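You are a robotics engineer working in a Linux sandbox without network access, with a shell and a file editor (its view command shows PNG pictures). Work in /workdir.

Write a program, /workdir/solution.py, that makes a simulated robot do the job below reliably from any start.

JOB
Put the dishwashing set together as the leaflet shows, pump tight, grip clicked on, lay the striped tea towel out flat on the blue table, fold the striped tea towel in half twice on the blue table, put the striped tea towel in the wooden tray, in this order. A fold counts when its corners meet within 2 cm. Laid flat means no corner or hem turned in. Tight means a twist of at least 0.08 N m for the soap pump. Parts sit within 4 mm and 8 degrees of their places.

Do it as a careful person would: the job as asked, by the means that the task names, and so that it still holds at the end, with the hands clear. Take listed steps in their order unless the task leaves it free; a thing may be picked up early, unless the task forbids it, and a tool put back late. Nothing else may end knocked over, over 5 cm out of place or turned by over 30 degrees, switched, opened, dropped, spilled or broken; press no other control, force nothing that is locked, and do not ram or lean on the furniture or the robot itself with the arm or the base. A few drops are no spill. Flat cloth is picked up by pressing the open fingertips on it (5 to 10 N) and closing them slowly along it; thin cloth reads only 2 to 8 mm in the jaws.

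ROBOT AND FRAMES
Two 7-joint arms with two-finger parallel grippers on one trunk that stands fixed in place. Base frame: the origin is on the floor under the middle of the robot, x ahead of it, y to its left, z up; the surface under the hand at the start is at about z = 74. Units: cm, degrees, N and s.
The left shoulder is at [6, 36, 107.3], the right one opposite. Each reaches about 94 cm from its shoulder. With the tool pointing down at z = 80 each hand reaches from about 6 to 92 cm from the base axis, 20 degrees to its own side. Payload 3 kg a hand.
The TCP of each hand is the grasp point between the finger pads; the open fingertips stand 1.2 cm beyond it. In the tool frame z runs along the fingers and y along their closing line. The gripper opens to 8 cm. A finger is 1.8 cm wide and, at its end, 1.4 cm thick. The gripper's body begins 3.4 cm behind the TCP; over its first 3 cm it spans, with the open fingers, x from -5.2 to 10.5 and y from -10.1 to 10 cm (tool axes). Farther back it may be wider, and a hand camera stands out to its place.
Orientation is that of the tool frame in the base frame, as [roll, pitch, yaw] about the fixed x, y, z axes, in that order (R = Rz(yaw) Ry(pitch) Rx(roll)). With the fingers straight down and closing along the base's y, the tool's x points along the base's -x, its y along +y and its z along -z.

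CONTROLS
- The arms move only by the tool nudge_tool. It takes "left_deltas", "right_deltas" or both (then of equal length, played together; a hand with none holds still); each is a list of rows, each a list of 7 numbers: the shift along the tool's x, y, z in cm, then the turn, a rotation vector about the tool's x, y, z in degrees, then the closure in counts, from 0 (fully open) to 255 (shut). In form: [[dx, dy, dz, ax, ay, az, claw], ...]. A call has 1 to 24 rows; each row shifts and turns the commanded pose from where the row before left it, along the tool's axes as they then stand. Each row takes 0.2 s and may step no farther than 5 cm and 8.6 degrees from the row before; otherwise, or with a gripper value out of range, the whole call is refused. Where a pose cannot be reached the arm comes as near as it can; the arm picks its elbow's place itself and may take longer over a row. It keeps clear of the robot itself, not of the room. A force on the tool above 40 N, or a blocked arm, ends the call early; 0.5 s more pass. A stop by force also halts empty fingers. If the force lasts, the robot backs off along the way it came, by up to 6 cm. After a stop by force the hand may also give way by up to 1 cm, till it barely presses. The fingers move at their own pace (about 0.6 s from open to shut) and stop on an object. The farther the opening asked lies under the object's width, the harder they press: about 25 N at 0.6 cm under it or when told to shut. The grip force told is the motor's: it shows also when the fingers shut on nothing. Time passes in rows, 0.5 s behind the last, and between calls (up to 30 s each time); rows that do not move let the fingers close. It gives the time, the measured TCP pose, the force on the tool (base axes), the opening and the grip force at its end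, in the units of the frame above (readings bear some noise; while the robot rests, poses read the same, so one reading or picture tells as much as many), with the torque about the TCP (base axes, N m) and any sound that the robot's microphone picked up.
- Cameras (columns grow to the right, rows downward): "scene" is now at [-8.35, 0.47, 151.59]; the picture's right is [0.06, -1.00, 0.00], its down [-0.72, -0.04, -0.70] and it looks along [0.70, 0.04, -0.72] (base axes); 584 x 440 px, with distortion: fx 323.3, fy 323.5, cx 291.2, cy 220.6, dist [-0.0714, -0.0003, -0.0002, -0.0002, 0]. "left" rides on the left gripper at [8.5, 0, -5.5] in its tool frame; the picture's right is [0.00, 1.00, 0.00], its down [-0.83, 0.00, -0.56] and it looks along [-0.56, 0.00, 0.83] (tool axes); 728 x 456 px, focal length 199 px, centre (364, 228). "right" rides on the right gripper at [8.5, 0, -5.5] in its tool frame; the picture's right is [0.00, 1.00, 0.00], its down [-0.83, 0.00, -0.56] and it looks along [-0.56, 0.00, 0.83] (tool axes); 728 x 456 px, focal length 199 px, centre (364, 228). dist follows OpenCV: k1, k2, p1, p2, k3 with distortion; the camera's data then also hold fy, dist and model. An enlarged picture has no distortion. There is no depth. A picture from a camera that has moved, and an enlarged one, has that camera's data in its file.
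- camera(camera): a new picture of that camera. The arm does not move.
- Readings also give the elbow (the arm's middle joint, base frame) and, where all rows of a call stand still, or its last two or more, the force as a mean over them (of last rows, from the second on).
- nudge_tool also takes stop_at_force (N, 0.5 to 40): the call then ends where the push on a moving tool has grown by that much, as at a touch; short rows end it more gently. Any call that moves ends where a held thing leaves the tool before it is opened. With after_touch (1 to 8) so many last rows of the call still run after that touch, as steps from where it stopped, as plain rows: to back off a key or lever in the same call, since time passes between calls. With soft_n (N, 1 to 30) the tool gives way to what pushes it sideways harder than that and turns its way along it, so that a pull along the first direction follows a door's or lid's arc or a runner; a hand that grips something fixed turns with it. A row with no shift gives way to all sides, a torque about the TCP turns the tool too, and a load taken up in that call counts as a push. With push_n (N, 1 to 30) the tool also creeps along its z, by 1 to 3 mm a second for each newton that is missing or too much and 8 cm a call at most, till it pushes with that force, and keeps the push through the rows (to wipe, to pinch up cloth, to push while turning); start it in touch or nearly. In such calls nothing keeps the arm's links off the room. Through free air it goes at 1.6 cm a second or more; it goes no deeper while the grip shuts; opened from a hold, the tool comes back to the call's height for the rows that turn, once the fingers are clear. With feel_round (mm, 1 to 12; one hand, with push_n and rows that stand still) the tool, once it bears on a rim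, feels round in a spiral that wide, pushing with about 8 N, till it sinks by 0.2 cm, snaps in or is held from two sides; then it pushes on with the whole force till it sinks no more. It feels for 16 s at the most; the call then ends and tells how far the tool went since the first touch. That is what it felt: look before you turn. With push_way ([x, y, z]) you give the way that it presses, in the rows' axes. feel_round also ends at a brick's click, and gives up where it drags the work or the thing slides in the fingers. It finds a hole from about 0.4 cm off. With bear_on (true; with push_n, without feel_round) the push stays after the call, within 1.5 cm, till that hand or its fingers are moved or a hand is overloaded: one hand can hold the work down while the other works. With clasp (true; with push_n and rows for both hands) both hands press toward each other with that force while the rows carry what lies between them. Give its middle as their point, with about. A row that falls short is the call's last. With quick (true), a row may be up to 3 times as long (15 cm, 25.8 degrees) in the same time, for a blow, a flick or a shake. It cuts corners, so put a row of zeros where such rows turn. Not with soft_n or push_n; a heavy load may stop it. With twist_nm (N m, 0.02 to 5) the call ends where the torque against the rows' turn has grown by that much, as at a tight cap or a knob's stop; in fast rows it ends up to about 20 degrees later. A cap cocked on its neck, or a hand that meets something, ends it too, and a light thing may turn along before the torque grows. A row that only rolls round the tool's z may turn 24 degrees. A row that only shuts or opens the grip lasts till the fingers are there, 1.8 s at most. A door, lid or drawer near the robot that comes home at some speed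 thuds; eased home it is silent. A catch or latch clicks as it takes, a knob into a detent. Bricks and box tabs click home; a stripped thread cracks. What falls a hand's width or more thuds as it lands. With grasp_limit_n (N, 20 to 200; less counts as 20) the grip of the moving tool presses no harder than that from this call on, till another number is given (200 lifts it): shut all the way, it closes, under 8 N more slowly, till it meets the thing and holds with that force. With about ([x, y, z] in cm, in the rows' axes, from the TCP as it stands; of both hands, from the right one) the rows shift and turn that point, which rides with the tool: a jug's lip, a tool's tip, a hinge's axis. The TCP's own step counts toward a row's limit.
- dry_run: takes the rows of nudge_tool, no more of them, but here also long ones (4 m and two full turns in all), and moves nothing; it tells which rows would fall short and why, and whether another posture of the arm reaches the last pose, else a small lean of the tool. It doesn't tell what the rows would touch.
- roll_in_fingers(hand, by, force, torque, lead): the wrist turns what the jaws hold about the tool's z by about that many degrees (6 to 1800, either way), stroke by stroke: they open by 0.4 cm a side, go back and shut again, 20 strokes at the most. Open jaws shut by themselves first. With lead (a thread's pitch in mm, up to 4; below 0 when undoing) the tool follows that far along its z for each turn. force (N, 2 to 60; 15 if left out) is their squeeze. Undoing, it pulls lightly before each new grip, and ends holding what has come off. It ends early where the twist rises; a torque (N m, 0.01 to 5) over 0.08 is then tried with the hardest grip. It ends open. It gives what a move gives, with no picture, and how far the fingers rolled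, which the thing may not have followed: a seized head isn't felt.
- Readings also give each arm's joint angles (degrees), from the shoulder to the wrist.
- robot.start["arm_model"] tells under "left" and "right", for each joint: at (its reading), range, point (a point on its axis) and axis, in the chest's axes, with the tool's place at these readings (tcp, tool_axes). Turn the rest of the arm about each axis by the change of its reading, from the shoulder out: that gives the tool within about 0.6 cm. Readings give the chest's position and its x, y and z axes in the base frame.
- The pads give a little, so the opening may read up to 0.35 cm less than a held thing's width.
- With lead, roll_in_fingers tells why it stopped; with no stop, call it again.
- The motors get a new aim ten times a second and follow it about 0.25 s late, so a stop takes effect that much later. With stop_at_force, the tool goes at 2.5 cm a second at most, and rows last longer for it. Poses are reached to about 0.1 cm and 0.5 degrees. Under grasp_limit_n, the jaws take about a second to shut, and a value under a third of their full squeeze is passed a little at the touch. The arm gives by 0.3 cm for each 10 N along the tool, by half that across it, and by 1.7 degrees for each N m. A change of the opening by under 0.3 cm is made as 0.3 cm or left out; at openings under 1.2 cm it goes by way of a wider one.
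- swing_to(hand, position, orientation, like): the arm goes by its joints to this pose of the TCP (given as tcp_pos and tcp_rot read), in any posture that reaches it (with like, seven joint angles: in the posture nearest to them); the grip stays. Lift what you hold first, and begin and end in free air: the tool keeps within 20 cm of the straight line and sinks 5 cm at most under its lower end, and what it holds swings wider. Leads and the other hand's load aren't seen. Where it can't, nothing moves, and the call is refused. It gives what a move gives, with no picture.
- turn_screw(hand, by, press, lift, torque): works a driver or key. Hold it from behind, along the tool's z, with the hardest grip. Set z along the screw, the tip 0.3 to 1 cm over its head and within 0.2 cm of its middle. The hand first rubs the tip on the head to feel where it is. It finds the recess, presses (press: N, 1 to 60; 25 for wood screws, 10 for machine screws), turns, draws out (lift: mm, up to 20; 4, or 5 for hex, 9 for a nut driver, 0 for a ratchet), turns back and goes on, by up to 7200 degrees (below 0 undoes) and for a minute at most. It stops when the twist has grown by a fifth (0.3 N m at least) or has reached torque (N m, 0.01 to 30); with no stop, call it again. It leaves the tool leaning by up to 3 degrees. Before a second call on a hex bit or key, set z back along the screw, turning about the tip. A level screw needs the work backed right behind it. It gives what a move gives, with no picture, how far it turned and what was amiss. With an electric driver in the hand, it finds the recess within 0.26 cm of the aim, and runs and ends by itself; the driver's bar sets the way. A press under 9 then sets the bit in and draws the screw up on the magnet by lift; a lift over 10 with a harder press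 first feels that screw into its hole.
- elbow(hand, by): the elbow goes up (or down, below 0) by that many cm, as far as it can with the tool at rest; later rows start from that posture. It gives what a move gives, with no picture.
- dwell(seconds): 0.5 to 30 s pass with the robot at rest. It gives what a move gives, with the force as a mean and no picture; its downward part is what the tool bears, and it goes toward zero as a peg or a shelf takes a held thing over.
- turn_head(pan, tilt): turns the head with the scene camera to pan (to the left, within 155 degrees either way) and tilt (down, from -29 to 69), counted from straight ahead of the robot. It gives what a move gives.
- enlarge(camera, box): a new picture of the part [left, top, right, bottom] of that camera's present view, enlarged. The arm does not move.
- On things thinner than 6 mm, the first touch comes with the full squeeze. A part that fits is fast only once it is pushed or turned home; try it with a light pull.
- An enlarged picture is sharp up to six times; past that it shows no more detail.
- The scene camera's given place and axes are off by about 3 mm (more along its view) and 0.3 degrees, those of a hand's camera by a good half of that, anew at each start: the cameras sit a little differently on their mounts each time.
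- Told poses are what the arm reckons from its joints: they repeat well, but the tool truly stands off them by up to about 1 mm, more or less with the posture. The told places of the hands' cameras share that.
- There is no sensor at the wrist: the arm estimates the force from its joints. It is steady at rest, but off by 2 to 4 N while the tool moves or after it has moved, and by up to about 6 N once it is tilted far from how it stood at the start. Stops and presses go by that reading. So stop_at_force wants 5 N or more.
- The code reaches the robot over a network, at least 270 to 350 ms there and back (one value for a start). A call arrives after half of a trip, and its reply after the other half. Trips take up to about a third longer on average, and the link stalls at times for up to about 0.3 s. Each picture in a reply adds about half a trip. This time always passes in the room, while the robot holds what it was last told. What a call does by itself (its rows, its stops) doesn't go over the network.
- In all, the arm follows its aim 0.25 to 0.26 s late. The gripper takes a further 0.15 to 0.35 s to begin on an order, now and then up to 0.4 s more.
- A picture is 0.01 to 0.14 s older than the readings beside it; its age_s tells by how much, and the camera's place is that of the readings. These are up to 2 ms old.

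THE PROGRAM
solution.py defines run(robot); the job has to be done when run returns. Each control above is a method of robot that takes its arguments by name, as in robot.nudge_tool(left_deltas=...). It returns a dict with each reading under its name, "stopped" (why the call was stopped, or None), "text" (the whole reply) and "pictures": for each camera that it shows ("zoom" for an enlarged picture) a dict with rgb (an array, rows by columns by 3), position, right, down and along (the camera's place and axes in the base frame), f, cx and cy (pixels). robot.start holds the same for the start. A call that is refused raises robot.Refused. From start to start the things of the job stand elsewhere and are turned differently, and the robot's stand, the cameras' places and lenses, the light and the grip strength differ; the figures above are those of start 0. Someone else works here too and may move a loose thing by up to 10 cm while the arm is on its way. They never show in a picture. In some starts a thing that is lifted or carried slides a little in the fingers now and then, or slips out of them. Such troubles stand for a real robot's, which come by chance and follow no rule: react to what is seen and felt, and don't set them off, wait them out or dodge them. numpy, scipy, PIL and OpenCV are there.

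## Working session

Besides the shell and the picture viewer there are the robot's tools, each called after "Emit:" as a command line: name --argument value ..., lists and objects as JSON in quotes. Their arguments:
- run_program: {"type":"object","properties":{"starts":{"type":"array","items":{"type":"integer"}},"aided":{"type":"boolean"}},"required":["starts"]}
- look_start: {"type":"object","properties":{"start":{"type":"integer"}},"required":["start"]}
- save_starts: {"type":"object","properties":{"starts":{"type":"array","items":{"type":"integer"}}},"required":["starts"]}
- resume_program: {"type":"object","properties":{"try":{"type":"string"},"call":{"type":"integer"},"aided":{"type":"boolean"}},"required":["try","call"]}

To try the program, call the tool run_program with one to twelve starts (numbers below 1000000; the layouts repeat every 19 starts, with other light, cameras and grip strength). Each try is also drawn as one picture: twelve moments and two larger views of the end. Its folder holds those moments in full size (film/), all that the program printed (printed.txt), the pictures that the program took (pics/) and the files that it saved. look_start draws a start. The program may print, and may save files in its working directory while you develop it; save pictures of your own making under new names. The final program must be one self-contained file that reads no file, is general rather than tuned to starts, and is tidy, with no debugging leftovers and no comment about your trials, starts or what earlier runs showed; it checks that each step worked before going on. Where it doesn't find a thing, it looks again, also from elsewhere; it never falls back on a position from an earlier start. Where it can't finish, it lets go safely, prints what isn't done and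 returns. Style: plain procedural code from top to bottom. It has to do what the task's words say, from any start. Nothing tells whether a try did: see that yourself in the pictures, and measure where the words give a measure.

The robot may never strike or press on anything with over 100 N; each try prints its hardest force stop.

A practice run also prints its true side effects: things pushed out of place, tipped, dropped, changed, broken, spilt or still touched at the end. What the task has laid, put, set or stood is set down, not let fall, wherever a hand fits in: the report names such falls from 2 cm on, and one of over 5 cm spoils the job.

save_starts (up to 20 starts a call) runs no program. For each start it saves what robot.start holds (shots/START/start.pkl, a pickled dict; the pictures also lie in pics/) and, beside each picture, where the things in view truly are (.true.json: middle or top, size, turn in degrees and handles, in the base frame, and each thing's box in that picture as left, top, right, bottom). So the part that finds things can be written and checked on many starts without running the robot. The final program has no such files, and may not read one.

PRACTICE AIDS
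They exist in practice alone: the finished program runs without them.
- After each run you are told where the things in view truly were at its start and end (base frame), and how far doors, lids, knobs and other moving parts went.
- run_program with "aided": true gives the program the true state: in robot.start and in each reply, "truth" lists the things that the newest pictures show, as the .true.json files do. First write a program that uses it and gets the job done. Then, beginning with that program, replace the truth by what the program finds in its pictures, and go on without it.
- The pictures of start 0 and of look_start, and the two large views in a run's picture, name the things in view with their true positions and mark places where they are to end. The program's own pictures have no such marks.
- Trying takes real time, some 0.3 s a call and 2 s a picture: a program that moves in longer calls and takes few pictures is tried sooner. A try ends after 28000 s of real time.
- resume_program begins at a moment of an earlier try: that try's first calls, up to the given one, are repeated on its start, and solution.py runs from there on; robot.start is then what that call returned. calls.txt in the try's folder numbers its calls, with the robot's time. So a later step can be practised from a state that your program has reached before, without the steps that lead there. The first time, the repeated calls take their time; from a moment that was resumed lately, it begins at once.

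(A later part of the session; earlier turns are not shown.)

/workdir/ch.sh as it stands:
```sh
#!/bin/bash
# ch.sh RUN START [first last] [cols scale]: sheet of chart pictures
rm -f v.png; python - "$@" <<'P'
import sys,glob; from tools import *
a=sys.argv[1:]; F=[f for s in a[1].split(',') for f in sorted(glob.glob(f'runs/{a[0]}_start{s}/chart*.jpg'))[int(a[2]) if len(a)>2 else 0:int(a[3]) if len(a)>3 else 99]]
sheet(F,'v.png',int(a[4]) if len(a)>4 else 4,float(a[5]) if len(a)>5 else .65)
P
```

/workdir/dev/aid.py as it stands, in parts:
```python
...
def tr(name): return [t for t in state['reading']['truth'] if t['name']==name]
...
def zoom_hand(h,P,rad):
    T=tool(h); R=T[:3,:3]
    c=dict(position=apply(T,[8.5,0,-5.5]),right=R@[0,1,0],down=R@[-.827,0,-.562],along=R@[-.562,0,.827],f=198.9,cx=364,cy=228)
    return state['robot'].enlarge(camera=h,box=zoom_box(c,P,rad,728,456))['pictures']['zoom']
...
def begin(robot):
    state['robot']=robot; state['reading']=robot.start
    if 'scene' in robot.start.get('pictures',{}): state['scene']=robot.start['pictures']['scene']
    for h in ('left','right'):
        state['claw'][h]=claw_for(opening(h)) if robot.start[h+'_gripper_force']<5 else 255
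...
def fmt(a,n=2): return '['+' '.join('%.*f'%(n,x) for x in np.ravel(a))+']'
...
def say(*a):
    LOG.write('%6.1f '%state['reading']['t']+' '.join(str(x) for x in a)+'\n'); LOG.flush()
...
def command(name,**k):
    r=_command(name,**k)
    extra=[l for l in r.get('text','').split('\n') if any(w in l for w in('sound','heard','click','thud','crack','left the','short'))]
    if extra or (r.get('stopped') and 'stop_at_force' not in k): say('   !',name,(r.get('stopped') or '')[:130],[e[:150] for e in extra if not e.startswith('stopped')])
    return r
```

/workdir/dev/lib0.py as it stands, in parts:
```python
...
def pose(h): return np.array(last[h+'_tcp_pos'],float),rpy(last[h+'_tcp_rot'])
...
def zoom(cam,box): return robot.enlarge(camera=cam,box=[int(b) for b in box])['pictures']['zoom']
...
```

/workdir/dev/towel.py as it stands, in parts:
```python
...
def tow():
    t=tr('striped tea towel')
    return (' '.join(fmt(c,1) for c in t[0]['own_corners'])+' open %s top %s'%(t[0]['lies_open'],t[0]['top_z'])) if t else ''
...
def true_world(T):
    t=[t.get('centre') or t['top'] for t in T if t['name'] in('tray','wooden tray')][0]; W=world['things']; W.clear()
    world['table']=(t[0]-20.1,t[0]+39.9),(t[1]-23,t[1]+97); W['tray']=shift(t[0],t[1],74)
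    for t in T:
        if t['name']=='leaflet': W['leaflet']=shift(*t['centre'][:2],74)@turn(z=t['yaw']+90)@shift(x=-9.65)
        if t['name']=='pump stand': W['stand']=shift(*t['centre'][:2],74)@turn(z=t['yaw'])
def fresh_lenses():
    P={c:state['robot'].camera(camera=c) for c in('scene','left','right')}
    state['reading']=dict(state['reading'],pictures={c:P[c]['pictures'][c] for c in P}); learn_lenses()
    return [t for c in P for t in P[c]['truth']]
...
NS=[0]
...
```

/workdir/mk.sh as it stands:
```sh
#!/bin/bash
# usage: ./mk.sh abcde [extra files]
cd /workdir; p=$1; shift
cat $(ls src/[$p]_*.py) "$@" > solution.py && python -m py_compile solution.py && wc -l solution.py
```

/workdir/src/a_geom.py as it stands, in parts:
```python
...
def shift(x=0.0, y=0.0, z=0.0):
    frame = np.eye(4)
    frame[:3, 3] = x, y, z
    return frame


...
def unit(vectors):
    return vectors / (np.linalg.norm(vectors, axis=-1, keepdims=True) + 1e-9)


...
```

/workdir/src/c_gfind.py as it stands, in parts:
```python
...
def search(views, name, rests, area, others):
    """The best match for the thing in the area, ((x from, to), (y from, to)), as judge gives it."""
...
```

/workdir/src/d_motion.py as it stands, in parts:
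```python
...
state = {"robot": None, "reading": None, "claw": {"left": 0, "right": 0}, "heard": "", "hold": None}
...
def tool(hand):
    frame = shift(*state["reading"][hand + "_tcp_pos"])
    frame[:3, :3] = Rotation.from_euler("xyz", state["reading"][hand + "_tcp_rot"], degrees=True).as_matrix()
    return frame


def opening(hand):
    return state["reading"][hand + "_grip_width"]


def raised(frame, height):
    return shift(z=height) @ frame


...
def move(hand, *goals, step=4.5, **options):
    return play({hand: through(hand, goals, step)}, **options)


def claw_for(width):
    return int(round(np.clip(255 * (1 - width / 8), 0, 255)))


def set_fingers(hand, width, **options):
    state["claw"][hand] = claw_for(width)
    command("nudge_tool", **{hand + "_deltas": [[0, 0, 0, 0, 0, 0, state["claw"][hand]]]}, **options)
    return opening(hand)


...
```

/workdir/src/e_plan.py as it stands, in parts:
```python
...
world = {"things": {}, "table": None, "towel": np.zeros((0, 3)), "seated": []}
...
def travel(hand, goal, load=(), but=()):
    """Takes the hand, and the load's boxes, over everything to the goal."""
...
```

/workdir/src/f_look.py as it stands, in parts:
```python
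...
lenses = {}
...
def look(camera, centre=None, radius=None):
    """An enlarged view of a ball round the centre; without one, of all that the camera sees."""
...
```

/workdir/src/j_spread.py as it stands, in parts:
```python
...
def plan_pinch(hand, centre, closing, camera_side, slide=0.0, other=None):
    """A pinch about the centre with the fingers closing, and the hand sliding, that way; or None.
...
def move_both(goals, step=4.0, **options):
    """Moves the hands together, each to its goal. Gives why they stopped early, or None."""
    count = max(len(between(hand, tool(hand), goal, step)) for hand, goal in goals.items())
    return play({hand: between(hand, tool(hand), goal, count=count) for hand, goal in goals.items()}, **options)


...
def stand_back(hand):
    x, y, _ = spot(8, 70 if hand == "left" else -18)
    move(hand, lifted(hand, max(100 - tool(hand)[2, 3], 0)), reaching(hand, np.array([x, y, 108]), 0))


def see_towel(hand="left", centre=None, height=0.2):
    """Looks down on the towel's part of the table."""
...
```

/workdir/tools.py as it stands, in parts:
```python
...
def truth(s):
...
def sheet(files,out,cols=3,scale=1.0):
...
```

```bash
cd /workdir && grep -n "enlarge" runs/019_start7/calls.txt | cut -c1-120; cat runs/019_start18/log.txt | cut -c1-220 | tail -40; sed -n 185,196p runs/019_start18/calls.txt | cut -c1-140
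```

```text
2:2 5.8 s enlarge
4:4 11.2 s enlarge
6:6 14.8 s enlarge
8:8 23.7 s enlarge
10:10 27.6 s enlarge
12:12 30.1 s enlarge
14:14 34.1 s enlarge
20:20 68.9 s enlarge
32:32 94.3 s enlarge
36:36 109.9 s enlarge
47:47 128.1 s enlarge
86:86 262.8 s enlarge
103:103 302.8 s enlarge
116:116 335.8 s enlarge
127:127 361.2 s enlarge
139:139 389.6 s enlarge
151:151 417.4 s enlarge
163:163 445.4 s enlarge
171:171 466.5 s enlarge
173:173 470.6 s enlarge
175:175 475.3 s enlarge
177:177 477.3 s enlarge
184:184 493.1 s enlarge
 313.8 released ('right',) {} [49.8 -28.9 74.5] [55.7 -22.5 77.1] [57.9 -40.4 83.4] [52.8 -47.7 74.6] open 0.22 top 83.4
 320.8 chart #1 area 0.16 [49.8 -28.9 74.5] [55.7 -22.5 77.1] [57.9 -40.4 83.4] [52.8 -47.7 74.6] open 0.22 top 83.4
 320.8 tip [57.2 -23.1] 0.61
 325.9 take right [55.0 -26.6 75.3 -50.0 -0.0 -0.0] -2.0
 335.5 pinch 0.42
 356.1 released ('right',) {} [52.8 -45.9 74.6] [52.0 -47.6 76.8] [62.4 -5.5 75.2] [54.9 -5.1 75.5] open 0.35 top 78.7
 363.2 chart #2 area 0.39 [52.8 -45.9 74.6] [52.0 -47.6 76.8] [62.4 -5.5 75.2] [54.9 -5.1 75.5] open 0.35 top 78.7
 363.2 tip [66.6 -5.5] 0.58
 368.3 take right [62.7 -6.7 75.3 90.0 -0.0 -0.0] 2.0
 378.4 pinch 0.45
 398.3 released ('right',) {} [47.5 0.5 75.8] [62.2 -6.9 75.4] [57.0 -45.7 76.8] [58.5 -23.1 74.1] open 0.45 top 77.5
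 405.2 chart #3 area 0.49 [47.5 0.5 75.8] [62.2 -6.9 75.4] [57.0 -45.7 76.8] [58.5 -23.1 74.1] open 0.45 top 77.5
 405.2 tip [62.6 -6.7] 1.00
 410.4 take right [58.5 -6.9 75.3 75.0 -0.0 -0.0] 2.0
 420.6 pinch 0.25
 438.8 chart #4 area 0.44 [50.9 -21.7 74.5] [57.0 -42.2 80.4] [50.5 -12.6 76.2] [60.4 -8.1 74.1] open 0.41 top 83.6
 438.8 tip [58.0 -2.7] 0.33
 438.8 take left [58.0 -7.6 75.3 0.8 -0.0 -0.0] -2.0
 448.8 pinch 0.17
 464.5 span 47.7 [3.0, -4.4, 0.4] [1.0, 4.1, -1.4] [48.8 -21.0 98.6] [55.0 -33.6 110.1] [54.7 3.3 92.2] [56.6 7.7 111.4] open 0.23 top 114.4
 479.9 released ('left',) {} [49.4 -22.0 74.3] [64.0 -33.3 75.9] [45.5 5.9 74.7] [69.6 3.3 74.4] open 0.53 top 78.7
 484.0 chart #5 area 0.56 [49.4 -22.0 74.3] [64.0 -33.3 75.9] [45.5 5.9 74.7] [69.6 3.3 74.4] open 0.53 top 78.7
 484.0 tip [45.6 5.7] 0.94
 484.0 take left [49.6 6.6 75.3 -60.0 0.0 -0.0] 2.0
 494.9 pinch 0.25
 503.8 span 43.5 [2.2, -4.3, 1.4] [2.9, 3.5, -0.7] [44.7 -16.6 97.9] [54.8 -29.2 110.2] [54.6 16.7 110.1] [52.6 14.0 87.5] open 0.17 top 113.8
 520.3 released ('left', 'right') {'smooth': np.True_} [72.6 -29.0 74.1] [46.5 -26.7 74.1] [48.1 16.7 74.1] [71.6 16.4 74.1] open 0.89 top 75.6
 528.6 chart #6 area 0.94 [72.6 -29.0 74.1] [46.5 -26.7 74.1] [48.1 16.7 74.1] [71.6 16.4 74.1] open 0.89 top 75.6
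 528.6 take left [67.7 15.0 75.3 -80.0 -0.0 -0.0] -2.0
 528.6 take right [68.9 -27.9 75.3 90.0 -0.0 -0.0] 2.0
 543.9 pinch 0.17 0.0
 545.9 SETBACK the towel slipped or was held fast: None
 551.8 released ('left', 'right') {} [71.3 -29.1 74.1] [47.4 -26.9 74.1] [48.1 16.5 74.1] [71.5 15.9 74.1] open 0.85 top 75.7
 551.8 NOT FLAT the towel could not be laid flat
 559.3 chart #7 area 0.91 [71.3 -29.1 74.1] [47.4 -26.9 74.1] [48.1 16.5 74.1] [71.5 15.9 74.1] open 0.85 top 75.7
 559.3 FLAT [{'name': 'striped tea towel', 'centre': [57.5, -6.4, 74.2], 'corners': [[45.5, -29.0, 74.2], [71.3, -29.1, 74.1], [71.5, 15.9, 74.1], [46.2, 16.6, 74.1]], 'top_z': 75.7, 'own_corners': [[71.3, -29.1, 74.1], 
 559.3 take left [71.4 -6.4 75.3 -179.3 9.0 -0.0] 0.0
 559.3 take right [46.4 -6.6 75.3 0.7 -0.0 -0.0] -0.0
 571.1    ! nudge_tool  ['right hand out of reach, approached as far as the arm can: row 12 (row 12: the arm would meet the other arm; short by 4.4 cm and 0.0 degrees)']
 571.1 GAVE UP Setback('the right hand fell short')
185 513.1 s nudge_tool
186 513.5 s enlarge
187 516.5 s nudge_tool
188 518.0 s nudge_tool
189 520.3 s nudge_tool
190 524.5 s nudge_tool
191 528.6 s nudge_tool
192 529.0 s enlarge
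193 533.2 s nudge_tool
194 537.6 s nudge_tool
195 539.3 s nudge_tool
196 541.0 s nudge_tool
```

```bash
cd /workdir && cat > dev/x.py <<'E'
import traceback
def setup(robot,error):
    begin(robot); true_world(fresh_lenses()); lenses['left']['error']=np.array(error)
    say('table',world['table'],'leaflet',fmt(world['things']['leaflet'][:2,3],1) if 'leaflet' in world['things'] else None,tow())
def own(): return np.array(tr('striped tea towel')[0]['own_corners'])[:,:2]
def st(tag,*hands):
    r=state['reading']; say(tag,*['%s z%.2f F%s w%.2f'%(h[0],tool(h)[2,3],fmt(r[h+'_contact_force'],1),opening(h)) for h in hands],tow())
def shot(tag='',c=None,r=30):
    if c is None: c=np.r_[own().mean(0),75]
    v=look('scene',c,r); im=cv2.resize(v['rgb'][:,:,::-1],(400,300),interpolation=cv2.INTER_AREA)
    cv2.putText(im,'s%d t%d %s'%(NS[0],state['reading']['t'],tag),(3,16),0,.55,(0,0,255),2); cv2.imwrite('snap%03d.jpg'%NS[0],im); NS[0]+=1
def touch(poses,width,force,n=6):
    for h,p in poses.items(): state['claw'][h]=claw_for(width)
    for h,p in poses.items():
        if np.linalg.norm(tool(h)[:3,3]-raised(p,6)[:3,3])>1: travel(h,raised(p,6))
    move_both({h:raised(p,0.8) for h,p in poses.items()},step=1.5)
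    command('nudge_tool',**{h+'_deltas':[[0,0,0,0,0,0,state['claw'][h]]]*n for h in poses},push_n=force); st('pressed',*poses)
def drag(points,way,force=5,width=6):
    poses={h:plan_pinch(h,np.array(p,float),np.array([0,1.]),np.array([-1.,0])).pose for h,p in points.items()}
    touch(poses,width,force); n=int(np.linalg.norm(way)/0.8)+1
    command('nudge_tool',**{h+'_deltas':[[*map(float,poses[h][:3,:3].T@np.r_[way,0]/n),0,0,0,state['claw'][h]]]*n for h in poses},push_n=force); st('dragged',*poses)
    move_both({h:raised(tool(h),6) for h in poses},step=2); st('up',*poses)
def shut(slides,width,force,n):
    command('nudge_tool',**{h+'_deltas':[[0,float(s/n),0,0,0,0,claw_for(w)] for w in np.linspace(width,0,n+1)[1:]] for h,s in slides.items()},push_n=force,grasp_limit_n=200)
    for h in slides: state['claw'][h]=255
    st('shut',*slides)
def go(goals,step=2.5):
    s=move_both(goals,step); st('go'+(' STOP '+s[:40] if s else ''),*goals)
def wipe_off(hands,way,width=4,length=6):
    for h in hands: state['claw'][h]=claw_for(width)
    go({h:shift(*(np.array(way)*length),0)@tool(h) for h in hands},1.0)
    go({h:raised(tool(h),8) for h in hands})
def step(f,*a):
    try: f(*a)
    except Exception: say('ERR',traceback.format_exc()[-700:])
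def fold1(width=8):
    c=own(); right=c[c[:,1]<c[:,1].mean()].mean(0); left=c[c[:,1]>c[:,1].mean()].mean(0); e=unit(left-right); n=np.array([e[1],-e[0]])
    P={'left':plan_pinch('left',left-1.5*e,n,e).pose,'right':plan_pinch('right',right+1.5*e,n,-e).pose}
    touch(P,width,7); shut({h:0 for h in P},width,7,10); shot('shut')
    mid=(left+right)/2; end=np.array([world['table'][0][0]+22,mid[1]])
    at=lambda back,h:{k:shift(*(end-back*n-mid),h)@p for k,p in P.items()}
    go({h:raised(p,16) for h,p in P.items()}); shot('up')
    go(at(19,15)); go(at(4,2.5),2); shot('low'); go(at(0,1.0),1.5)
    wipe_off(P,n); shot('fold1'); see_towel(); say(tr('striped tea towel'))
def fold2(width=8):
    c=np.array(tr('striped tea towel')[0]['corners'])[:,:2]; mid=c.mean(0); o=own()
    e=unit(o[o[:,1]>mid[1]].mean(0)-o[o[:,1]<mid[1]].mean(0)); mid+=e*((o.mean(0)-mid)@e)
    stand_back('left'); p=plan_pinch('right',mid,e,np.array([-1.,0])).pose
    touch({'right':p},width,7); shut({'right':0},width,7,10); shot('shut',r=20)
    go({'right':raised(p,12)}); shot('half',np.r_[mid,82],20)
    go({'right':raised(p,24)}); shot('up',np.r_[mid,86],18)
    at=lambda back,h:{'right':shift(*(-e*(12-back)),h)@p}
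    go(at(27,22)); go(at(4,2.5),2); shot('low',np.r_[mid,76],18); go(at(0,1.3),1.5)
    wipe_off(['right'],-e); shot('fold2',np.r_[mid,75],18); see_towel(); say(tr('striped tea towel'))
E
cat > dev/e13.py <<'E'
def run(robot):
    setup(robot,[0.06,-0.03,-0.42]); f=world['table'][0][0]
    def a():
        c=own(); drag({'left':c[3]+[-2,-6],'right':c[0]+[-2,6]},[5,0]); shot('drag+5')
        c=own(); x=max(c[1,0],c[2,0])+2; drag({'left':[x,c[2,1]-6],'right':[x,c[1,1]+6]},[f+1.5-x,0]); shot('over')
        c=own(); drag({'left':c[3]+[-2,-6],'right':c[0]+[-2,6]},[f+34-c[0,0],0]); shot('back'); see_towel()
    step(a); step(fold1); step(fold2)
E
./mk.sh a-k dev/aid.py dev/towel.py dev/x.py dev/e13.py; cat dev/mock.py | head -70
```

```text
2074 solution.py
# kinematic mock: python dev/mock.py LAYOUT
import sys,pickle,numpy as np,os
sys.path.insert(0,'/workdir')
from tools import truth
os.chdir('/tmp'); g={}; exec(compile(open('/workdir/solution.py').read(),'solution.py','exec'),g)
R=g['Rotation']; s=int(sys.argv[1]); st=pickle.load(open(f'/workdir/shots/{s}/start.pkl','rb'))
class Robot:
    Refused=ValueError
    def __init__(s): st['truth']=[t for t in truth(int(sys.argv[1])) if 'towel' not in t['name']]; s.start=st; s.r=dict(st); s.r['text']=''; s.r['stopped']=None
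    def nudge_tool(s,left_deltas=None,right_deltas=None,**k):
        r=dict(s.r)
        for h,rows in(('left',left_deltas),('right',right_deltas)):
            if not rows: continue
            assert len(rows)<=24
            F=g['shift'](*r[h+'_tcp_pos']); F[:3,:3]=R.from_euler('xyz',r[h+'_tcp_rot'],degrees=True).as_matrix()
            for w in rows:
                assert np.linalg.norm(w[:3])<=5.001 and (np.linalg.norm(w[3:6])<=8.6 or abs(w[3])+abs(w[4])==0),w
                F=F@g['shift'](*w[:3])@g['turn'](*w[3:6])
                a,t=g['arm_stretch'](h,F),g['wrist_turn'](h,F)
                if not 20.5<a<71 or abs(t)>150: print('  out',h,F[:3,3].round(),'stretch %.0f twist %.0f'%(a,t))
                if 'stop_at_force' in k and left_deltas and right_deltas and np.linalg.norm(w[:3])>0 and w is rows[len(rows)//3]: break
            r[h+'_tcp_pos']=F[:3,3].tolist(); r[h+'_tcp_rot']=R.from_matrix(F[:3,:3]).as_euler('xyz',degrees=True).tolist()
            r[h+'_grip_width']=max(8*(1-w[6]/255),.3); r[h+'_gripper_force']=20*(w[6]==255)
        r['t']+=.2*len(left_deltas or right_deltas)+.8; s.r=r; return r
    def dwell(s,**k): return s.r
    def dry_run(s,**k): return ''
    def camera(s,camera): return s.r
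    def enlarge(s,camera,box): return dict(pictures={'zoom':st['pictures']['right']})
def chart_of(view,height=0):
    (f,b),(r,l)=g['world']['table']; G=g['floor_grid']((f,b),(r,l),.2)[...,:2]-g['spot'](2,3)[:2]
    c=(G>0).all(-1)&(G<[30,45]).all(-1); return g['Chart'](np.array([f,r]),c,c&(G[...,0]%3.75<1.5))
g['chart_of']=chart_of
g['say']=lambda *a:print(*a)
g['drawchart']=lambda *a:0
g['run'](Robot())
```

Emit:
resume_program --try "019_start18" --call 192 --aided true

```text
start 18: the program ran to its end; ended at 675 s after 65 calls; force stops 1, the hardest at 40 N; side effects: st grid on the floor; st pad1 on the floor; st pad2 on the floor; st bottle on the floor; st pump on the floor; st soap on the floor; picture: runs/020_start18/film.png
truly, at the start (base frame, cm): stoneware organizer middle [71.6, 26.5, 75.5], turned -102.0 degrees; drain insert middle [58.0, 20.5, 76.3], turned -15.0 degrees; scouring pad middle [64.9, 45.8, 76.5], turned -130.0 degrees; scouring pad middle [47.2, 13.4, 76.5], turned -122.0 degrees; amber soap bottle middle [70.8, -2.8, 79.1], turned 87.0 degrees; brush cup middle [47.3, -3.6, 75.4], turned 3.0 degrees; dish soap cake middle [54.3, 8.9, 74.6], turned -20.0 degrees; pot brush head middle [47.1, 21.9, 76.3], turned -96.0 degrees; soap pump middle [51.2, 6.6, 76.2], turned 33.0 degrees; pot brush grip middle [61.5, -1.3, 75.8], turned 40.0 degrees; striped tea towel middle [68.0, -15.7, 76.7], its own corners [[69.4, -14.0, 74.3], [78.9, -8.5, 76.7], [66.7, -10.9, 79.8], [62.1, -27.8, 74.1]], 16% lying open; blue table top [69.9, -5.0, 74.0], turned -90.0 degrees; tray top [60.0, -42.0, 74.5], turned -90.0 degrees; pump stand middle [57.5, 34.0, 78.2], turned -90.0 degrees; wooden tray middle [60.0,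 -42.0, 75.1], turned -90.0 degrees
truly, at the end (base frame, cm): stoneware organizer middle [68.9, 40.0, 75.5], turned -82.0 degrees; drain insert middle [37.2, 67.5, 2.8], turned 31.0 degrees; scouring pad middle [42.8, 79.5, 1.7], turned 155.0 degrees; scouring pad middle [41.8, 75.5, 2.9], turned 154.0 degrees; amber soap bottle middle [55.7, 70.5, 2.9], turned 90.0 degrees; brush cup middle [-231.0, -580.0, -5998.7], turned -24.0 degrees; dish soap cake middle [30.0, 69.8, 2.1], turned -24.0 degrees; pot brush head middle [38.6, 71.0, 2.8], turned 133.0 degrees; soap pump middle [37.5, 75.3, 2.8], turned -93.0 degrees; pot brush grip middle [36.0, 79.4, 2.3], turned -146.0 degrees; striped tea towel middle [59.5, -11.5, 75.0], its own corners [[55.0, -5.2, 74.1], [52.9, -5.1, 74.1], [49.6, -2.1, 74.1], [52.0, -2.1, 74.1]], 26% lying open; blue table top [69.9, -5.0, 74.0], turned -90.0 degrees; tray top [60.0, -42.0, 74.5], turned -90.0 degrees; wooden tray middle [60.0, -42.0, 75.1], turned -90.0 degrees
```

```bash
cd /workdir; cat runs/020_start18/log.txt | cut -c1-260; rm -f v.png; python -c "
from tools import *; import glob
sheet(sorted(glob.glob('runs/020_start18/snap*.jpg')),'v.png',4,1)"
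```

```text
 529.0 table ((39.9, 99.9), (-65.0, 55.0)) leaflet None [72.6 -29.0 74.1] [46.5 -26.7 74.1] [48.1 16.7 74.1] [71.6 16.4 74.1] open 0.89 top 75.6
 542.5 pressed l z75.63 F[2.0 -1.7 2.7] w5.99 r z75.41 F[-1.2 -1.6 5.5] w5.96 [72.6 -29.0 74.1] [46.6 -26.7 74.1] [48.1 16.7 74.1] [71.6 16.4 74.1] open 0.89 top 75.6
 544.8 dragged l z75.36 F[0.8 -1.3 5.0] w5.99 r z75.42 F[-2.3 -0.7 6.5] w5.96 [77.6 -29.0 74.1] [51.6 -27.5 74.1] [48.2 14.9 74.1] [74.9 16.3 74.1] open 0.88 top 75.9
 546.5 up l z81.07 F[2.5 -0.2 0.7] w5.99 r z81.01 F[2.4 1.3 -1.6] w5.96 [77.7 -29.0 74.1] [51.6 -27.6 74.1] [48.3 14.9 74.1] [74.9 16.3 74.1] open 0.88 top 75.9
 555.4 pressed l z75.63 F[-0.6 -1.0 1.4] w5.99 r z75.46 F[-0.6 -0.1 5.4] w5.96 [77.7 -29.0 74.1] [51.7 -27.5 74.0] [48.3 14.9 74.1] [74.9 16.3 74.1] open 0.88 top 75.9
 559.4 dragged l z75.36 F[2.0 -1.5 5.0] w5.99 r z75.48 F[5.2 0.0 5.5] w5.96 [65.8 -29.2 74.1] [39.7 -27.6 74.0] [39.8 14.2 69.3] [64.0 15.8 74.1] open 0.88 top 75.4
 561.2 up l z81.14 F[2.5 0.4 0.4] w5.99 r z81.22 F[2.2 -0.1 -4.2] w5.96 [65.7 -29.2 74.1] [39.6 -27.7 74.1] [40.1 14.0 68.9] [64.0 15.8 74.1] open 0.88 top 75.4
 571.1 pressed l z75.41 F[1.8 -1.1 2.1] w5.99 r z75.41 F[-0.6 0.9 5.2] w5.96 [65.8 -29.2 74.1] [39.6 -27.7 74.1] [40.1 14.0 68.9] [64.0 15.8 74.1] open 0.88 top 75.4
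 574.2 dragged l z75.36 F[-1.0 -1.4 6.3] w5.99 r z75.39 F[-1.6 1.4 6.7] w5.96 [74.0 -29.2 74.1] [44.5 -27.6 74.1] [41.2 14.8 74.1] [72.2 15.8 74.1] open 0.96 top 76.0
 576.1 up l z81.27 F[2.4 -0.8 0.6] w5.99 r z81.07 F[3.1 -0.3 -1.0] w5.96 [74.0 -29.3 74.1] [44.5 -27.6 74.1] [41.2 14.8 74.1] [72.2 15.8 74.1] open 0.96 top 76.0
 584.0 chart #0 area 1.05 [74.0 -29.3 74.1] [44.5 -27.6 74.1] [41.2 14.8 74.1] [72.2 15.8 74.1] open 0.96 top 76.0
 597.6 pressed l z75.45 F[1.3 -0.3 2.2] w7.98 r z75.39 F[-0.1 -1.3 6.9] w7.98 [74.0 -29.3 74.1] [44.5 -27.6 74.1] [41.2 14.8 74.1] [72.2 15.8 74.1] open 0.96 top 76.0
 605.9 shut l z75.41 F[1.0 0.2 6.0] w0.34 r z75.39 F[1.5 -1.3 8.0] w0.28 [71.0 -29.7 74.1] [46.8 -29.2 75.3] [45.5 15.6 74.1] [68.3 15.9 74.1] open 0.8 top 76.8
 608.7 go l z90.91 F[2.1 -1.4 0.9] w0.34 r z90.78 F[2.4 -0.1 -3.3] w0.28 [57.9 -30.6 80.1] [57.5 -28.2 76.1] [56.9 16.2 78.2] [57.8 14.7 78.0] open 0.13 top 91.4
 611.6 go l z90.29 F[1.1 -1.5 0.2] w0.34 r z90.25 F[3.4 -0.1 -2.2] w0.28 [42.3 -31.8 79.8] [41.6 -29.5 75.7] [39.9 14.9 77.7] [40.7 13.4 77.3] open 0.14 top 90.9
 614.7 go l z77.84 F[2.2 -3.0 1.8] w0.34 r z77.76 F[1.3 0.4 -2.4] w0.28 [51.3 -30.9 74.1] [46.4 -29.4 75.3] [45.7 15.3 74.1] [46.4 13.8 74.1] open 0.47 top 78.4
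 616.8 go l z76.38 F[2.4 -1.2 1.8] w0.34 r z76.30 F[-1.2 0.7 -0.7] w0.28 [55.1 -30.9 74.1] [50.1 -29.2 75.3] [49.3 15.5 74.1] [49.7 13.9 74.1] open 0.49 top 77.0
 618.9 go l z76.30 F[1.7 -0.2 0.9] w3.95 r z76.29 F[-0.2 -1.1 -1.8] w3.98 [59.0 -30.9 74.1] [53.9 -29.6 75.3] [49.8 14.9 74.1] [50.3 13.4 74.1] open 0.51 top 76.6
 620.7 go l z84.30 F[1.2 0.1 0.5] w3.95 r z84.33 F[2.7 -1.6 -1.3] w3.98 [59.0 -30.9 74.1] [53.8 -29.6 75.3] [49.8 14.9 74.1] [50.2 13.4 74.1] open 0.52 top 77.0
 629.5 chart #1 area 0.54 [59.0 -30.9 74.1] [53.8 -29.6 75.3] [49.8 14.9 74.1] [50.2 13.4 74.1] open 0.52 top 77.0
 629.5 [{'name': 'striped tea towel', 'centre': [59.2, -7.5, 74.4], 'corners': [[53.8, -29.6, 75.3], [68.6, -28.8, 74.1], [63.4, 15.5, 74.1], [49.8, 14.9, 74.1]], 'top_z': 77.0, 'own_corners': [[59.0, -30.9, 74.1], [53.8, -29.6, 75.3], [49.8, 14.9, 74.1], [50.
 642.2 pressed r z75.45 F[0.2 -0.9 6.9] w7.98 [59.0 -30.9 74.1] [53.8 -29.6 75.3] [49.8 14.9 74.1] [50.2 13.4 74.1] open 0.52 top 76.6
 648.5 shut r z75.44 F[0.8 3.0 6.3] w0.31 [58.8 -28.6 74.4] [53.3 -25.9 75.3] [50.0 11.4 74.3] [50.5 10.1 74.1] open 0.45 top 77.9
 650.9 go r z86.73 F[2.3 0.0 -2.3] w0.31 [57.8 -23.0 74.5] [52.2 -19.2 75.3] [49.1 3.2 74.2] [49.9 2.5 74.1] open 0.31 top 89.0
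 653.5 go r z99.36 F[2.3 0.8 -4.6] w0.31 [56.2 -9.1 74.9] [53.8 -12.2 79.4] [51.8 -7.6 78.9] [53.6 -6.8 79.1] open 0.07 top 101.6
 656.4 go r z97.34 F[1.9 -0.6 -2.6] w0.31 [54.2 4.0 74.3] [50.0 5.3 77.3] [49.5 9.1 77.0] [51.5 9.2 77.1] open 0.07 top 99.6
 660.5 go r z77.83 F[1.4 -0.3 -1.4] w0.31 [54.6 -1.5 74.1] [52.6 -1.3 74.1] [49.3 2.3 74.1] [51.7 1.8 74.1] open 0.23 top 80.0
 662.7 go r z76.68 F[3.1 -1.3 0.5] w0.31 [55.0 -5.1 74.1] [52.9 -5.0 74.1] [49.7 -1.7 74.1] [52.0 -1.9 74.1] open 0.23 top 78.9
 664.8 go r z76.58 F[0.3 1.2 -2.6] w4.00 [55.0 -5.2 74.1] [52.9 -5.1 74.1] [49.6 -2.1 74.1] [52.0 -2.1 74.1] open 0.26 top 78.5
 666.6 go r z84.58 F[1.2 0.6 -3.6] w4.00 [55.0 -5.2 74.1] [52.9 -5.1 74.1] [49.6 -2.1 74.1] [52.0 -2.1 74.1] open 0.26 top 78.5
 674.0 chart #2 area 0.28 [55.0 -5.2 74.1] [52.9 -5.1 74.1] [49.6 -2.1 74.1] [52.0 -2.1 74.1] open 0.26 top 78.5
 674.0 [{'name': 'striped tea towel', 'centre': [59.5, -11.5, 75.0], 'corners': [[52.8, -24.2, 75.9], [68.8, -19.2, 74.9], [63.9, 0.4, 75.4], [49.6, -2.1, 74.1]], 'top_z': 78.5, 'own_corners': [[55.0, -5.2, 74.1], [52.9, -5.1, 74.1], [49.6, -2.1, 74.1], [52.0,
```

View /workdir/v.png

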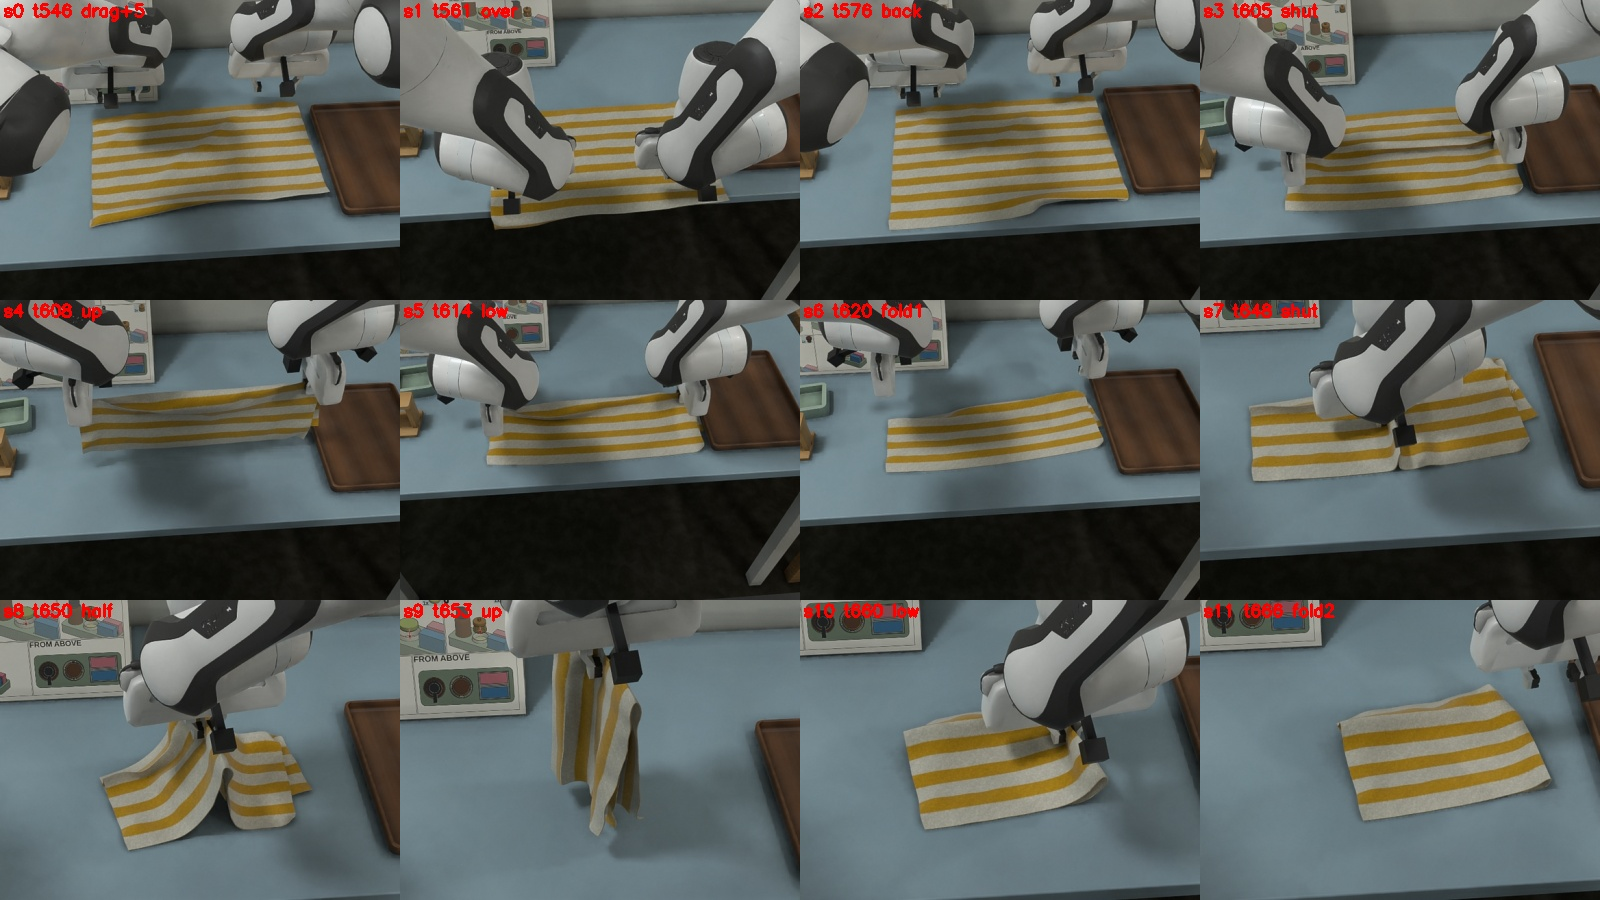

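```bash
cd /workdir && ./ch.sh 020 18 0 9 3 1; grep -h "own_corners" -r runs/020_start18/log.txt | head -2 | cut -c200-600; python - <<'E'
from tools import *
for s in (0,5,18):
    print([t for t in truth(s) if 'towel' in t['name']][0])
E
```

```text
, -30.9, 74.1], [53.8, -29.6, 75.3], [49.8, 14.9, 74.1], [50.2, 13.4, 74.1]], 'lies_open': 0.52}]
, -5.2, 74.1], [52.9, -5.1, 74.1], [49.6, -2.1, 74.1], [52.0, -2.1, 74.1]], 'lies_open': 0.26}]
{'name': 'striped tea towel', 'centre': [61.8, -8.9, 76.6], 'corners': [[47.5, -16.6, 74.2], [75.6, -5.8, 75.5], [75.6, -5.8, 75.5], [51.0, -6.3, 77.6]], 'top_z': 81.6, 'own_corners': [[64.7, -10.4, 74.1], [75.6, -5.8, 75.5], [60.9, -2.7, 77.4], [51.1, -17.7, 74.1]], 'lies_open': 0.18, 'box': [330, 0, 437, 210]}
{'name': 'striped tea towel', 'centre': [56.4, -10.0, 76.6], 'corners': [[44.8, -19.4, 75.9], [70.2, -6.3, 75.8], [66.1, -3.7, 74.1], [43.1, -11.9, 78.0]], 'top_z': 82.0, 'own_corners': [[58.9, -8.7, 74.4], [70.2, -6.3, 75.8], [55.7, -4.3, 76.8], [48.8, -19.1, 74.1]], 'lies_open': 0.17, 'box': [294, 167, 379, 271]}
{'name': 'striped tea towel', 'centre': [68.0, -15.7, 76.7], 'corners': [[60.2, -29.0, 75.9], [78.9, -8.5, 76.7], [75.8, -7.6, 74.2], [57.9, -21.1, 77.6]], 'top_z': 81.3, 'own_corners': [[69.4, -14.0, 74.3], [78.9, -8.5, 76.7], [66.7, -10.9, 79.8], [62.1, -27.8, 74.1]], 'lies_open': 0.16, 'box': [356, 179, 455, 269]}
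```

View /workdir/v.png

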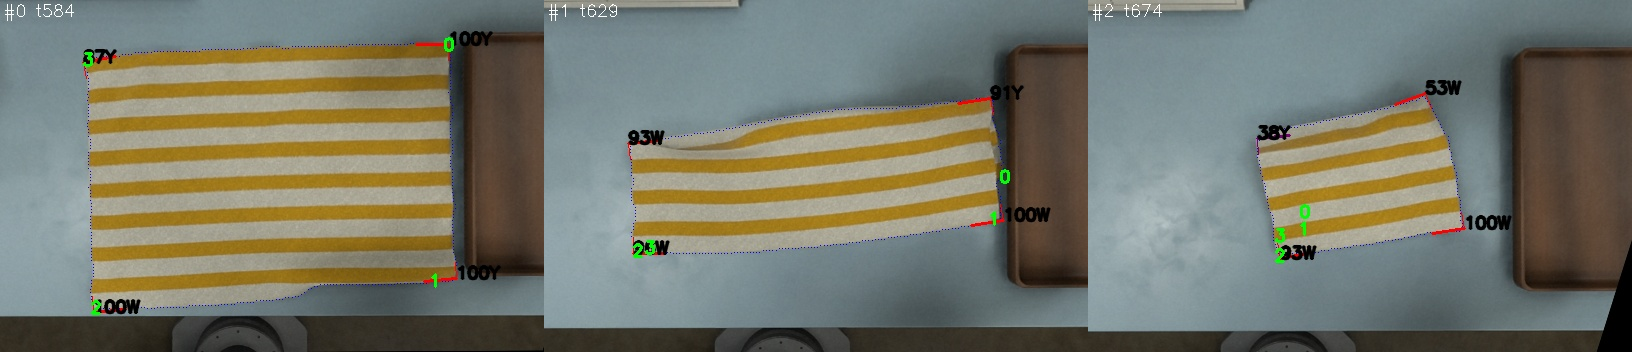

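```bash
cd /workdir && python - <<'E'
import re,glob,numpy as np
for f in sorted(glob.glob('runs/01[89]_start*/log.txt')):
    D=[]
    for l in open(f):
        m=re.search(r'((?:\[[-\d. ]+\] ){4})open',l)
        if m:
            c=np.array(re.findall(r'[-\d.]+',m.group(1)),float).reshape(4,3)
            D.append([np.linalg.norm(c[i]-c[j]) for i,j in((0,3),(1,2),(0,1),(2,3),(0,2),(1,3))])
    if D: print(f,np.max(D,0).round(1))
E
grep -h span runs/019_start*/log.txt | cut -c1-20 | awk '{print $3}' | sort -n | tr '\n' ' '
```

```text
runs/018_start14/log.txt [39.3 40.1 26.2 30.6 52.7 44.3]
runs/018_start3/log.txt [40.1 44.9 25.  29.  51.4 49.5]
runs/018_start4/log.txt [40.8 42.6 29.2 27.7 47.  50.4]
runs/018_start9/log.txt [39.  43.2 27.6 26.  24.9 49. ]
runs/019_start0/log.txt [42.2 45.4 29.3 24.  49.9 50.5]
runs/019_start1/log.txt [42.6 35.6 20.3 20.8 26.4 52.6]
runs/019_start12/log.txt [45.3 43.8 27.6 24.  51.4 49.8]
runs/019_start14/log.txt [42.4 41.4 23.3 23.6 26.7 53.5]
runs/019_start16/log.txt [22.7 40.7 27.5 21.7 16.3 42.7]
runs/019_start18/log.txt [45.4 45.9 26.2 24.2 51.9 49.9]
runs/019_start3/log.txt [36.9 40.1 22.  24.7 41.7 50.3]
runs/019_start4/log.txt [44.8 38.6 25.5 24.9 52.4 31.3]
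runs/019_start7/log.txt [35.2 31.9 21.5 29.7 24.8 51.7]
runs/019_start9/log.txt [43.9 42.3 26.9 19.4 42.  48.1]
31.7 40.4 41.5 41.7 42.8 43.4 43.5 43.5 46.2 47.7 48.9 49.5 
```

```bash
cd /workdir && cat > dev/e14.py <<'E'
def trial(hand,outer,inward,variants):
    inward=np.array(inward,float)
    for width,slide,n,force in variants:
        p=plan_pinch(hand,np.array(outer)+(width/2+.7)*inward,inward,np.array([-1.,.3 if hand=='left' else -.3]),slide*width/2)
        state['claw'][hand]=claw_for(width)
        if np.linalg.norm(tool(hand)[:3,3]-p.pose[:3,3])>8: travel(hand,raised(p.pose,5))
        move(hand,raised(p.pose,2),raised(p.pose,.3),step=1.5)
        command('nudge_tool',**{hand+'_deltas':[[0,0,0,0,0,0,state['claw'][hand]]]*4},push_n=force); z=tool(hand)[2,3]; F=state['reading'][hand+'_contact_force'][2]; t=state['reading']['t']
        command('nudge_tool',**{hand+'_deltas':[[0,float(p.slide/n),0,0,0,0,claw_for(w)] for w in np.linspace(width,0,n+1)[1:]]},push_n=force,grasp_limit_n=200); state['claw'][hand]=255
        w=opening(hand); say('TRIAL',hand,fmt(outer,1),fmt(inward,1),(width,slide,n,force),'z %.2f F %.1f dt %.1f -> w %.2f z %.2f'%(z,F,state['reading']['t']-t,w,tool(hand)[2,3]),tow())
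        if w>.1:
            zoom_hand(hand,tool(hand)[:3,3],7)
            command('nudge_tool',**{hand+'_deltas':[[0,float(-p.slide/8),.001,0,0,0,claw_for(w)] for w in np.linspace(0,width,9)[1:]]},push_n=5); state['claw'][hand]=claw_for(width)
            move(hand,raised(tool(hand),5)); say('  smoothed',tow()); return
        move(hand,raised(tool(hand),2.5)); set_fingers(hand,width)
def run(robot):
    setup(robot,[0.06,-0.03,-0.42]); c=own()
    V=[(4,1,7,7),(4,1,20,7),(4,0,7,7),(4,0,7,11),(5,0,7,7),(6,0,7,7),(8,0,7,7)]
    stand_back('left')
    step(trial,'right',c[0]+[-1.2,1.2],[-1,0],V)
    step(trial,'right',c[0]+[-2.2,20],[-1,0],V)
    stand_back('right')
    step(trial,'left',c[3]+[-1.2,-1.2],[-.707,-.707],V)
    step(trial,'left',c[3]+[-15,-1.2],[0,-1],V)
E
./mk.sh a-k dev/aid.py dev/towel.py dev/x.py dev/e14.py
```

```text
2091 solution.py
```

Emit:
resume_program --try "019_start18" --call 192 --aided true

```text
start 18: the program ran to its end; ended at 593 s after 33 calls; force stops 0; side effects: st grid on the floor; st pad1 on the floor; st pad2 on the floor; st bottle on the floor; st pump on the floor; st soap on the floor; picture: runs/021_start18/film.png
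truly, at the start (base frame, cm): stoneware organizer middle [71.6, 26.5, 75.5], turned -102.0 degrees; drain insert middle [58.0, 20.5, 76.3], turned -15.0 degrees; scouring pad middle [64.9, 45.8, 76.5], turned -130.0 degrees; scouring pad middle [47.2, 13.4, 76.5], turned -122.0 degrees; amber soap bottle middle [70.8, -2.8, 79.1], turned 87.0 degrees; brush cup middle [47.3, -3.6, 75.4], turned 3.0 degrees; dish soap cake middle [54.3, 8.9, 74.6], turned -20.0 degrees; pot brush head middle [47.1, 21.9, 76.3], turned -96.0 degrees; soap pump middle [51.2, 6.6, 76.2], turned 33.0 degrees; pot brush grip middle [61.5, -1.3, 75.8], turned 40.0 degrees; striped tea towel middle [68.0, -15.7, 76.7], its own corners [[69.4, -14.0, 74.3], [78.9, -8.5, 76.7], [66.7, -10.9, 79.8], [62.1, -27.8, 74.1]], 16% lying open; blue table top [69.9, -5.0, 74.0], turned -90.0 degrees; tray top [60.0, -42.0, 74.5], turned -90.0 degrees; pump stand middle [57.5, 34.0, 78.2], turned -90.0 degrees; wooden tray middle [60.0, -42.0, 75.1], turned -90.0 degrees
truly, at the end (base frame, cm): stoneware organizer middle [68.9, 40.0, 75.5], turned -82.0 degrees; drain insert middle [37.2, 67.5, 2.8], turned 31.0 degrees; scouring pad middle [42.8, 79.5, 1.7], turned 155.0 degrees; scouring pad middle [41.8, 75.5, 2.9], turned 154.0 degrees; amber soap bottle middle [55.7, 70.5, 2.9], turned 90.0 degrees; brush cup middle [-231.0, -580.0, -5998.7], turned -24.0 degrees; dish soap cake middle [30.0, 69.8, 2.1], turned -24.0 degrees; pot brush head middle [38.6, 71.0, 2.8], turned 133.0 degrees; soap pump middle [37.5, 75.3, 2.8], turned -93.0 degrees; pot brush grip middle [36.0, 79.4, 2.3], turned -146.0 degrees; striped tea towel middle [57.8, -6.5, 74.2], its own corners [[72.6, -28.8,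 74.1], [47.3, -26.9, 74.1], [48.6, 16.2, 74.1], [72.3, 15.5, 74.1]], 86% lying open; blue table top [69.9, -5.0, 74.0], turned -90.0 degrees; tray top [60.0, -42.0, 74.5], turned -90.0 degrees; pump stand middle [57.5, 34.0, 78.2], turned -90.0 degrees; leaflet middle [89.7, 23.0, 87.3], turned -90.0 degrees; wooden tray middle [60.0, -42.0, 75.1], turned -90.0 degrees
```

```bash
cd /workdir; cat runs/021_start18/log.txt | cut -c1-260; rm -f v.png; python -c "
from tools import *; import glob
sheet(sorted(glob.glob('runs/021_start18/pics/*zoom.png')),'v.png',2,.8)"
```

```text
 529.0 table ((39.9, 99.9), (-65.0, 55.0)) leaflet None [72.6 -29.0 74.1] [46.5 -26.7 74.1] [48.1 16.7 74.1] [71.6 16.4 74.1] open 0.89 top 75.6
 544.1 TRIAL right [71.4 -27.8] [-1.0 0.0] (4, 1, 7, 7) z 75.38 F 7.0 dt 2.3 -> w 0.22 z 75.39 [68.9 -29.0 74.1] [47.4 -27.0 74.1] [48.1 16.5 74.1] [72.2 15.8 74.1] open 0.84 top 75.7
 548.4   smoothed [72.3 -29.0 74.1] [47.3 -26.9 74.1] [48.1 16.5 74.1] [72.2 15.8 74.1] open 0.88 top 75.7
 557.1 TRIAL right [70.4 -9.0] [-1.0 0.0] (4, 1, 7, 7) z 75.39 F 7.3 dt 2.3 -> w 0.17 z 75.38 [72.6 -28.7 74.1] [47.3 -26.9 74.1] [48.0 16.4 74.1] [72.3 15.5 74.1] open 0.84 top 75.7
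 561.4   smoothed [72.6 -28.7 74.1] [47.3 -26.9 74.1] [48.0 16.4 74.1] [72.3 15.5 74.1] open 0.85 top 75.7
 575.6 TRIAL left [70.4 15.2] [-0.7 -0.7] (4, 1, 7, 7) z 75.33 F 8.2 dt 2.3 -> w 0.22 z 75.37 [72.6 -28.8 74.1] [47.3 -26.9 74.1] [48.1 16.5 74.1] [69.7 13.1 74.1] open 0.84 top 75.8
 580.0   smoothed [72.6 -28.8 74.1] [47.3 -26.9 74.1] [48.1 16.5 74.1] [72.2 15.5 74.1] open 0.86 top 75.7
 588.3 TRIAL left [56.6 15.2] [0.0 -1.0] (4, 1, 7, 7) z 75.36 F 5.0 dt 2.3 -> w 0.17 z 75.35 [72.6 -28.8 74.1] [47.3 -26.9 74.1] [48.6 16.1 74.1] [71.3 14.9 74.1] open 0.82 top 76.3
 592.6   smoothed [72.6 -28.8 74.1] [47.3 -26.9 74.1] [48.6 16.2 74.1] [72.3 15.5 74.1] open 0.86 top 76.3
```

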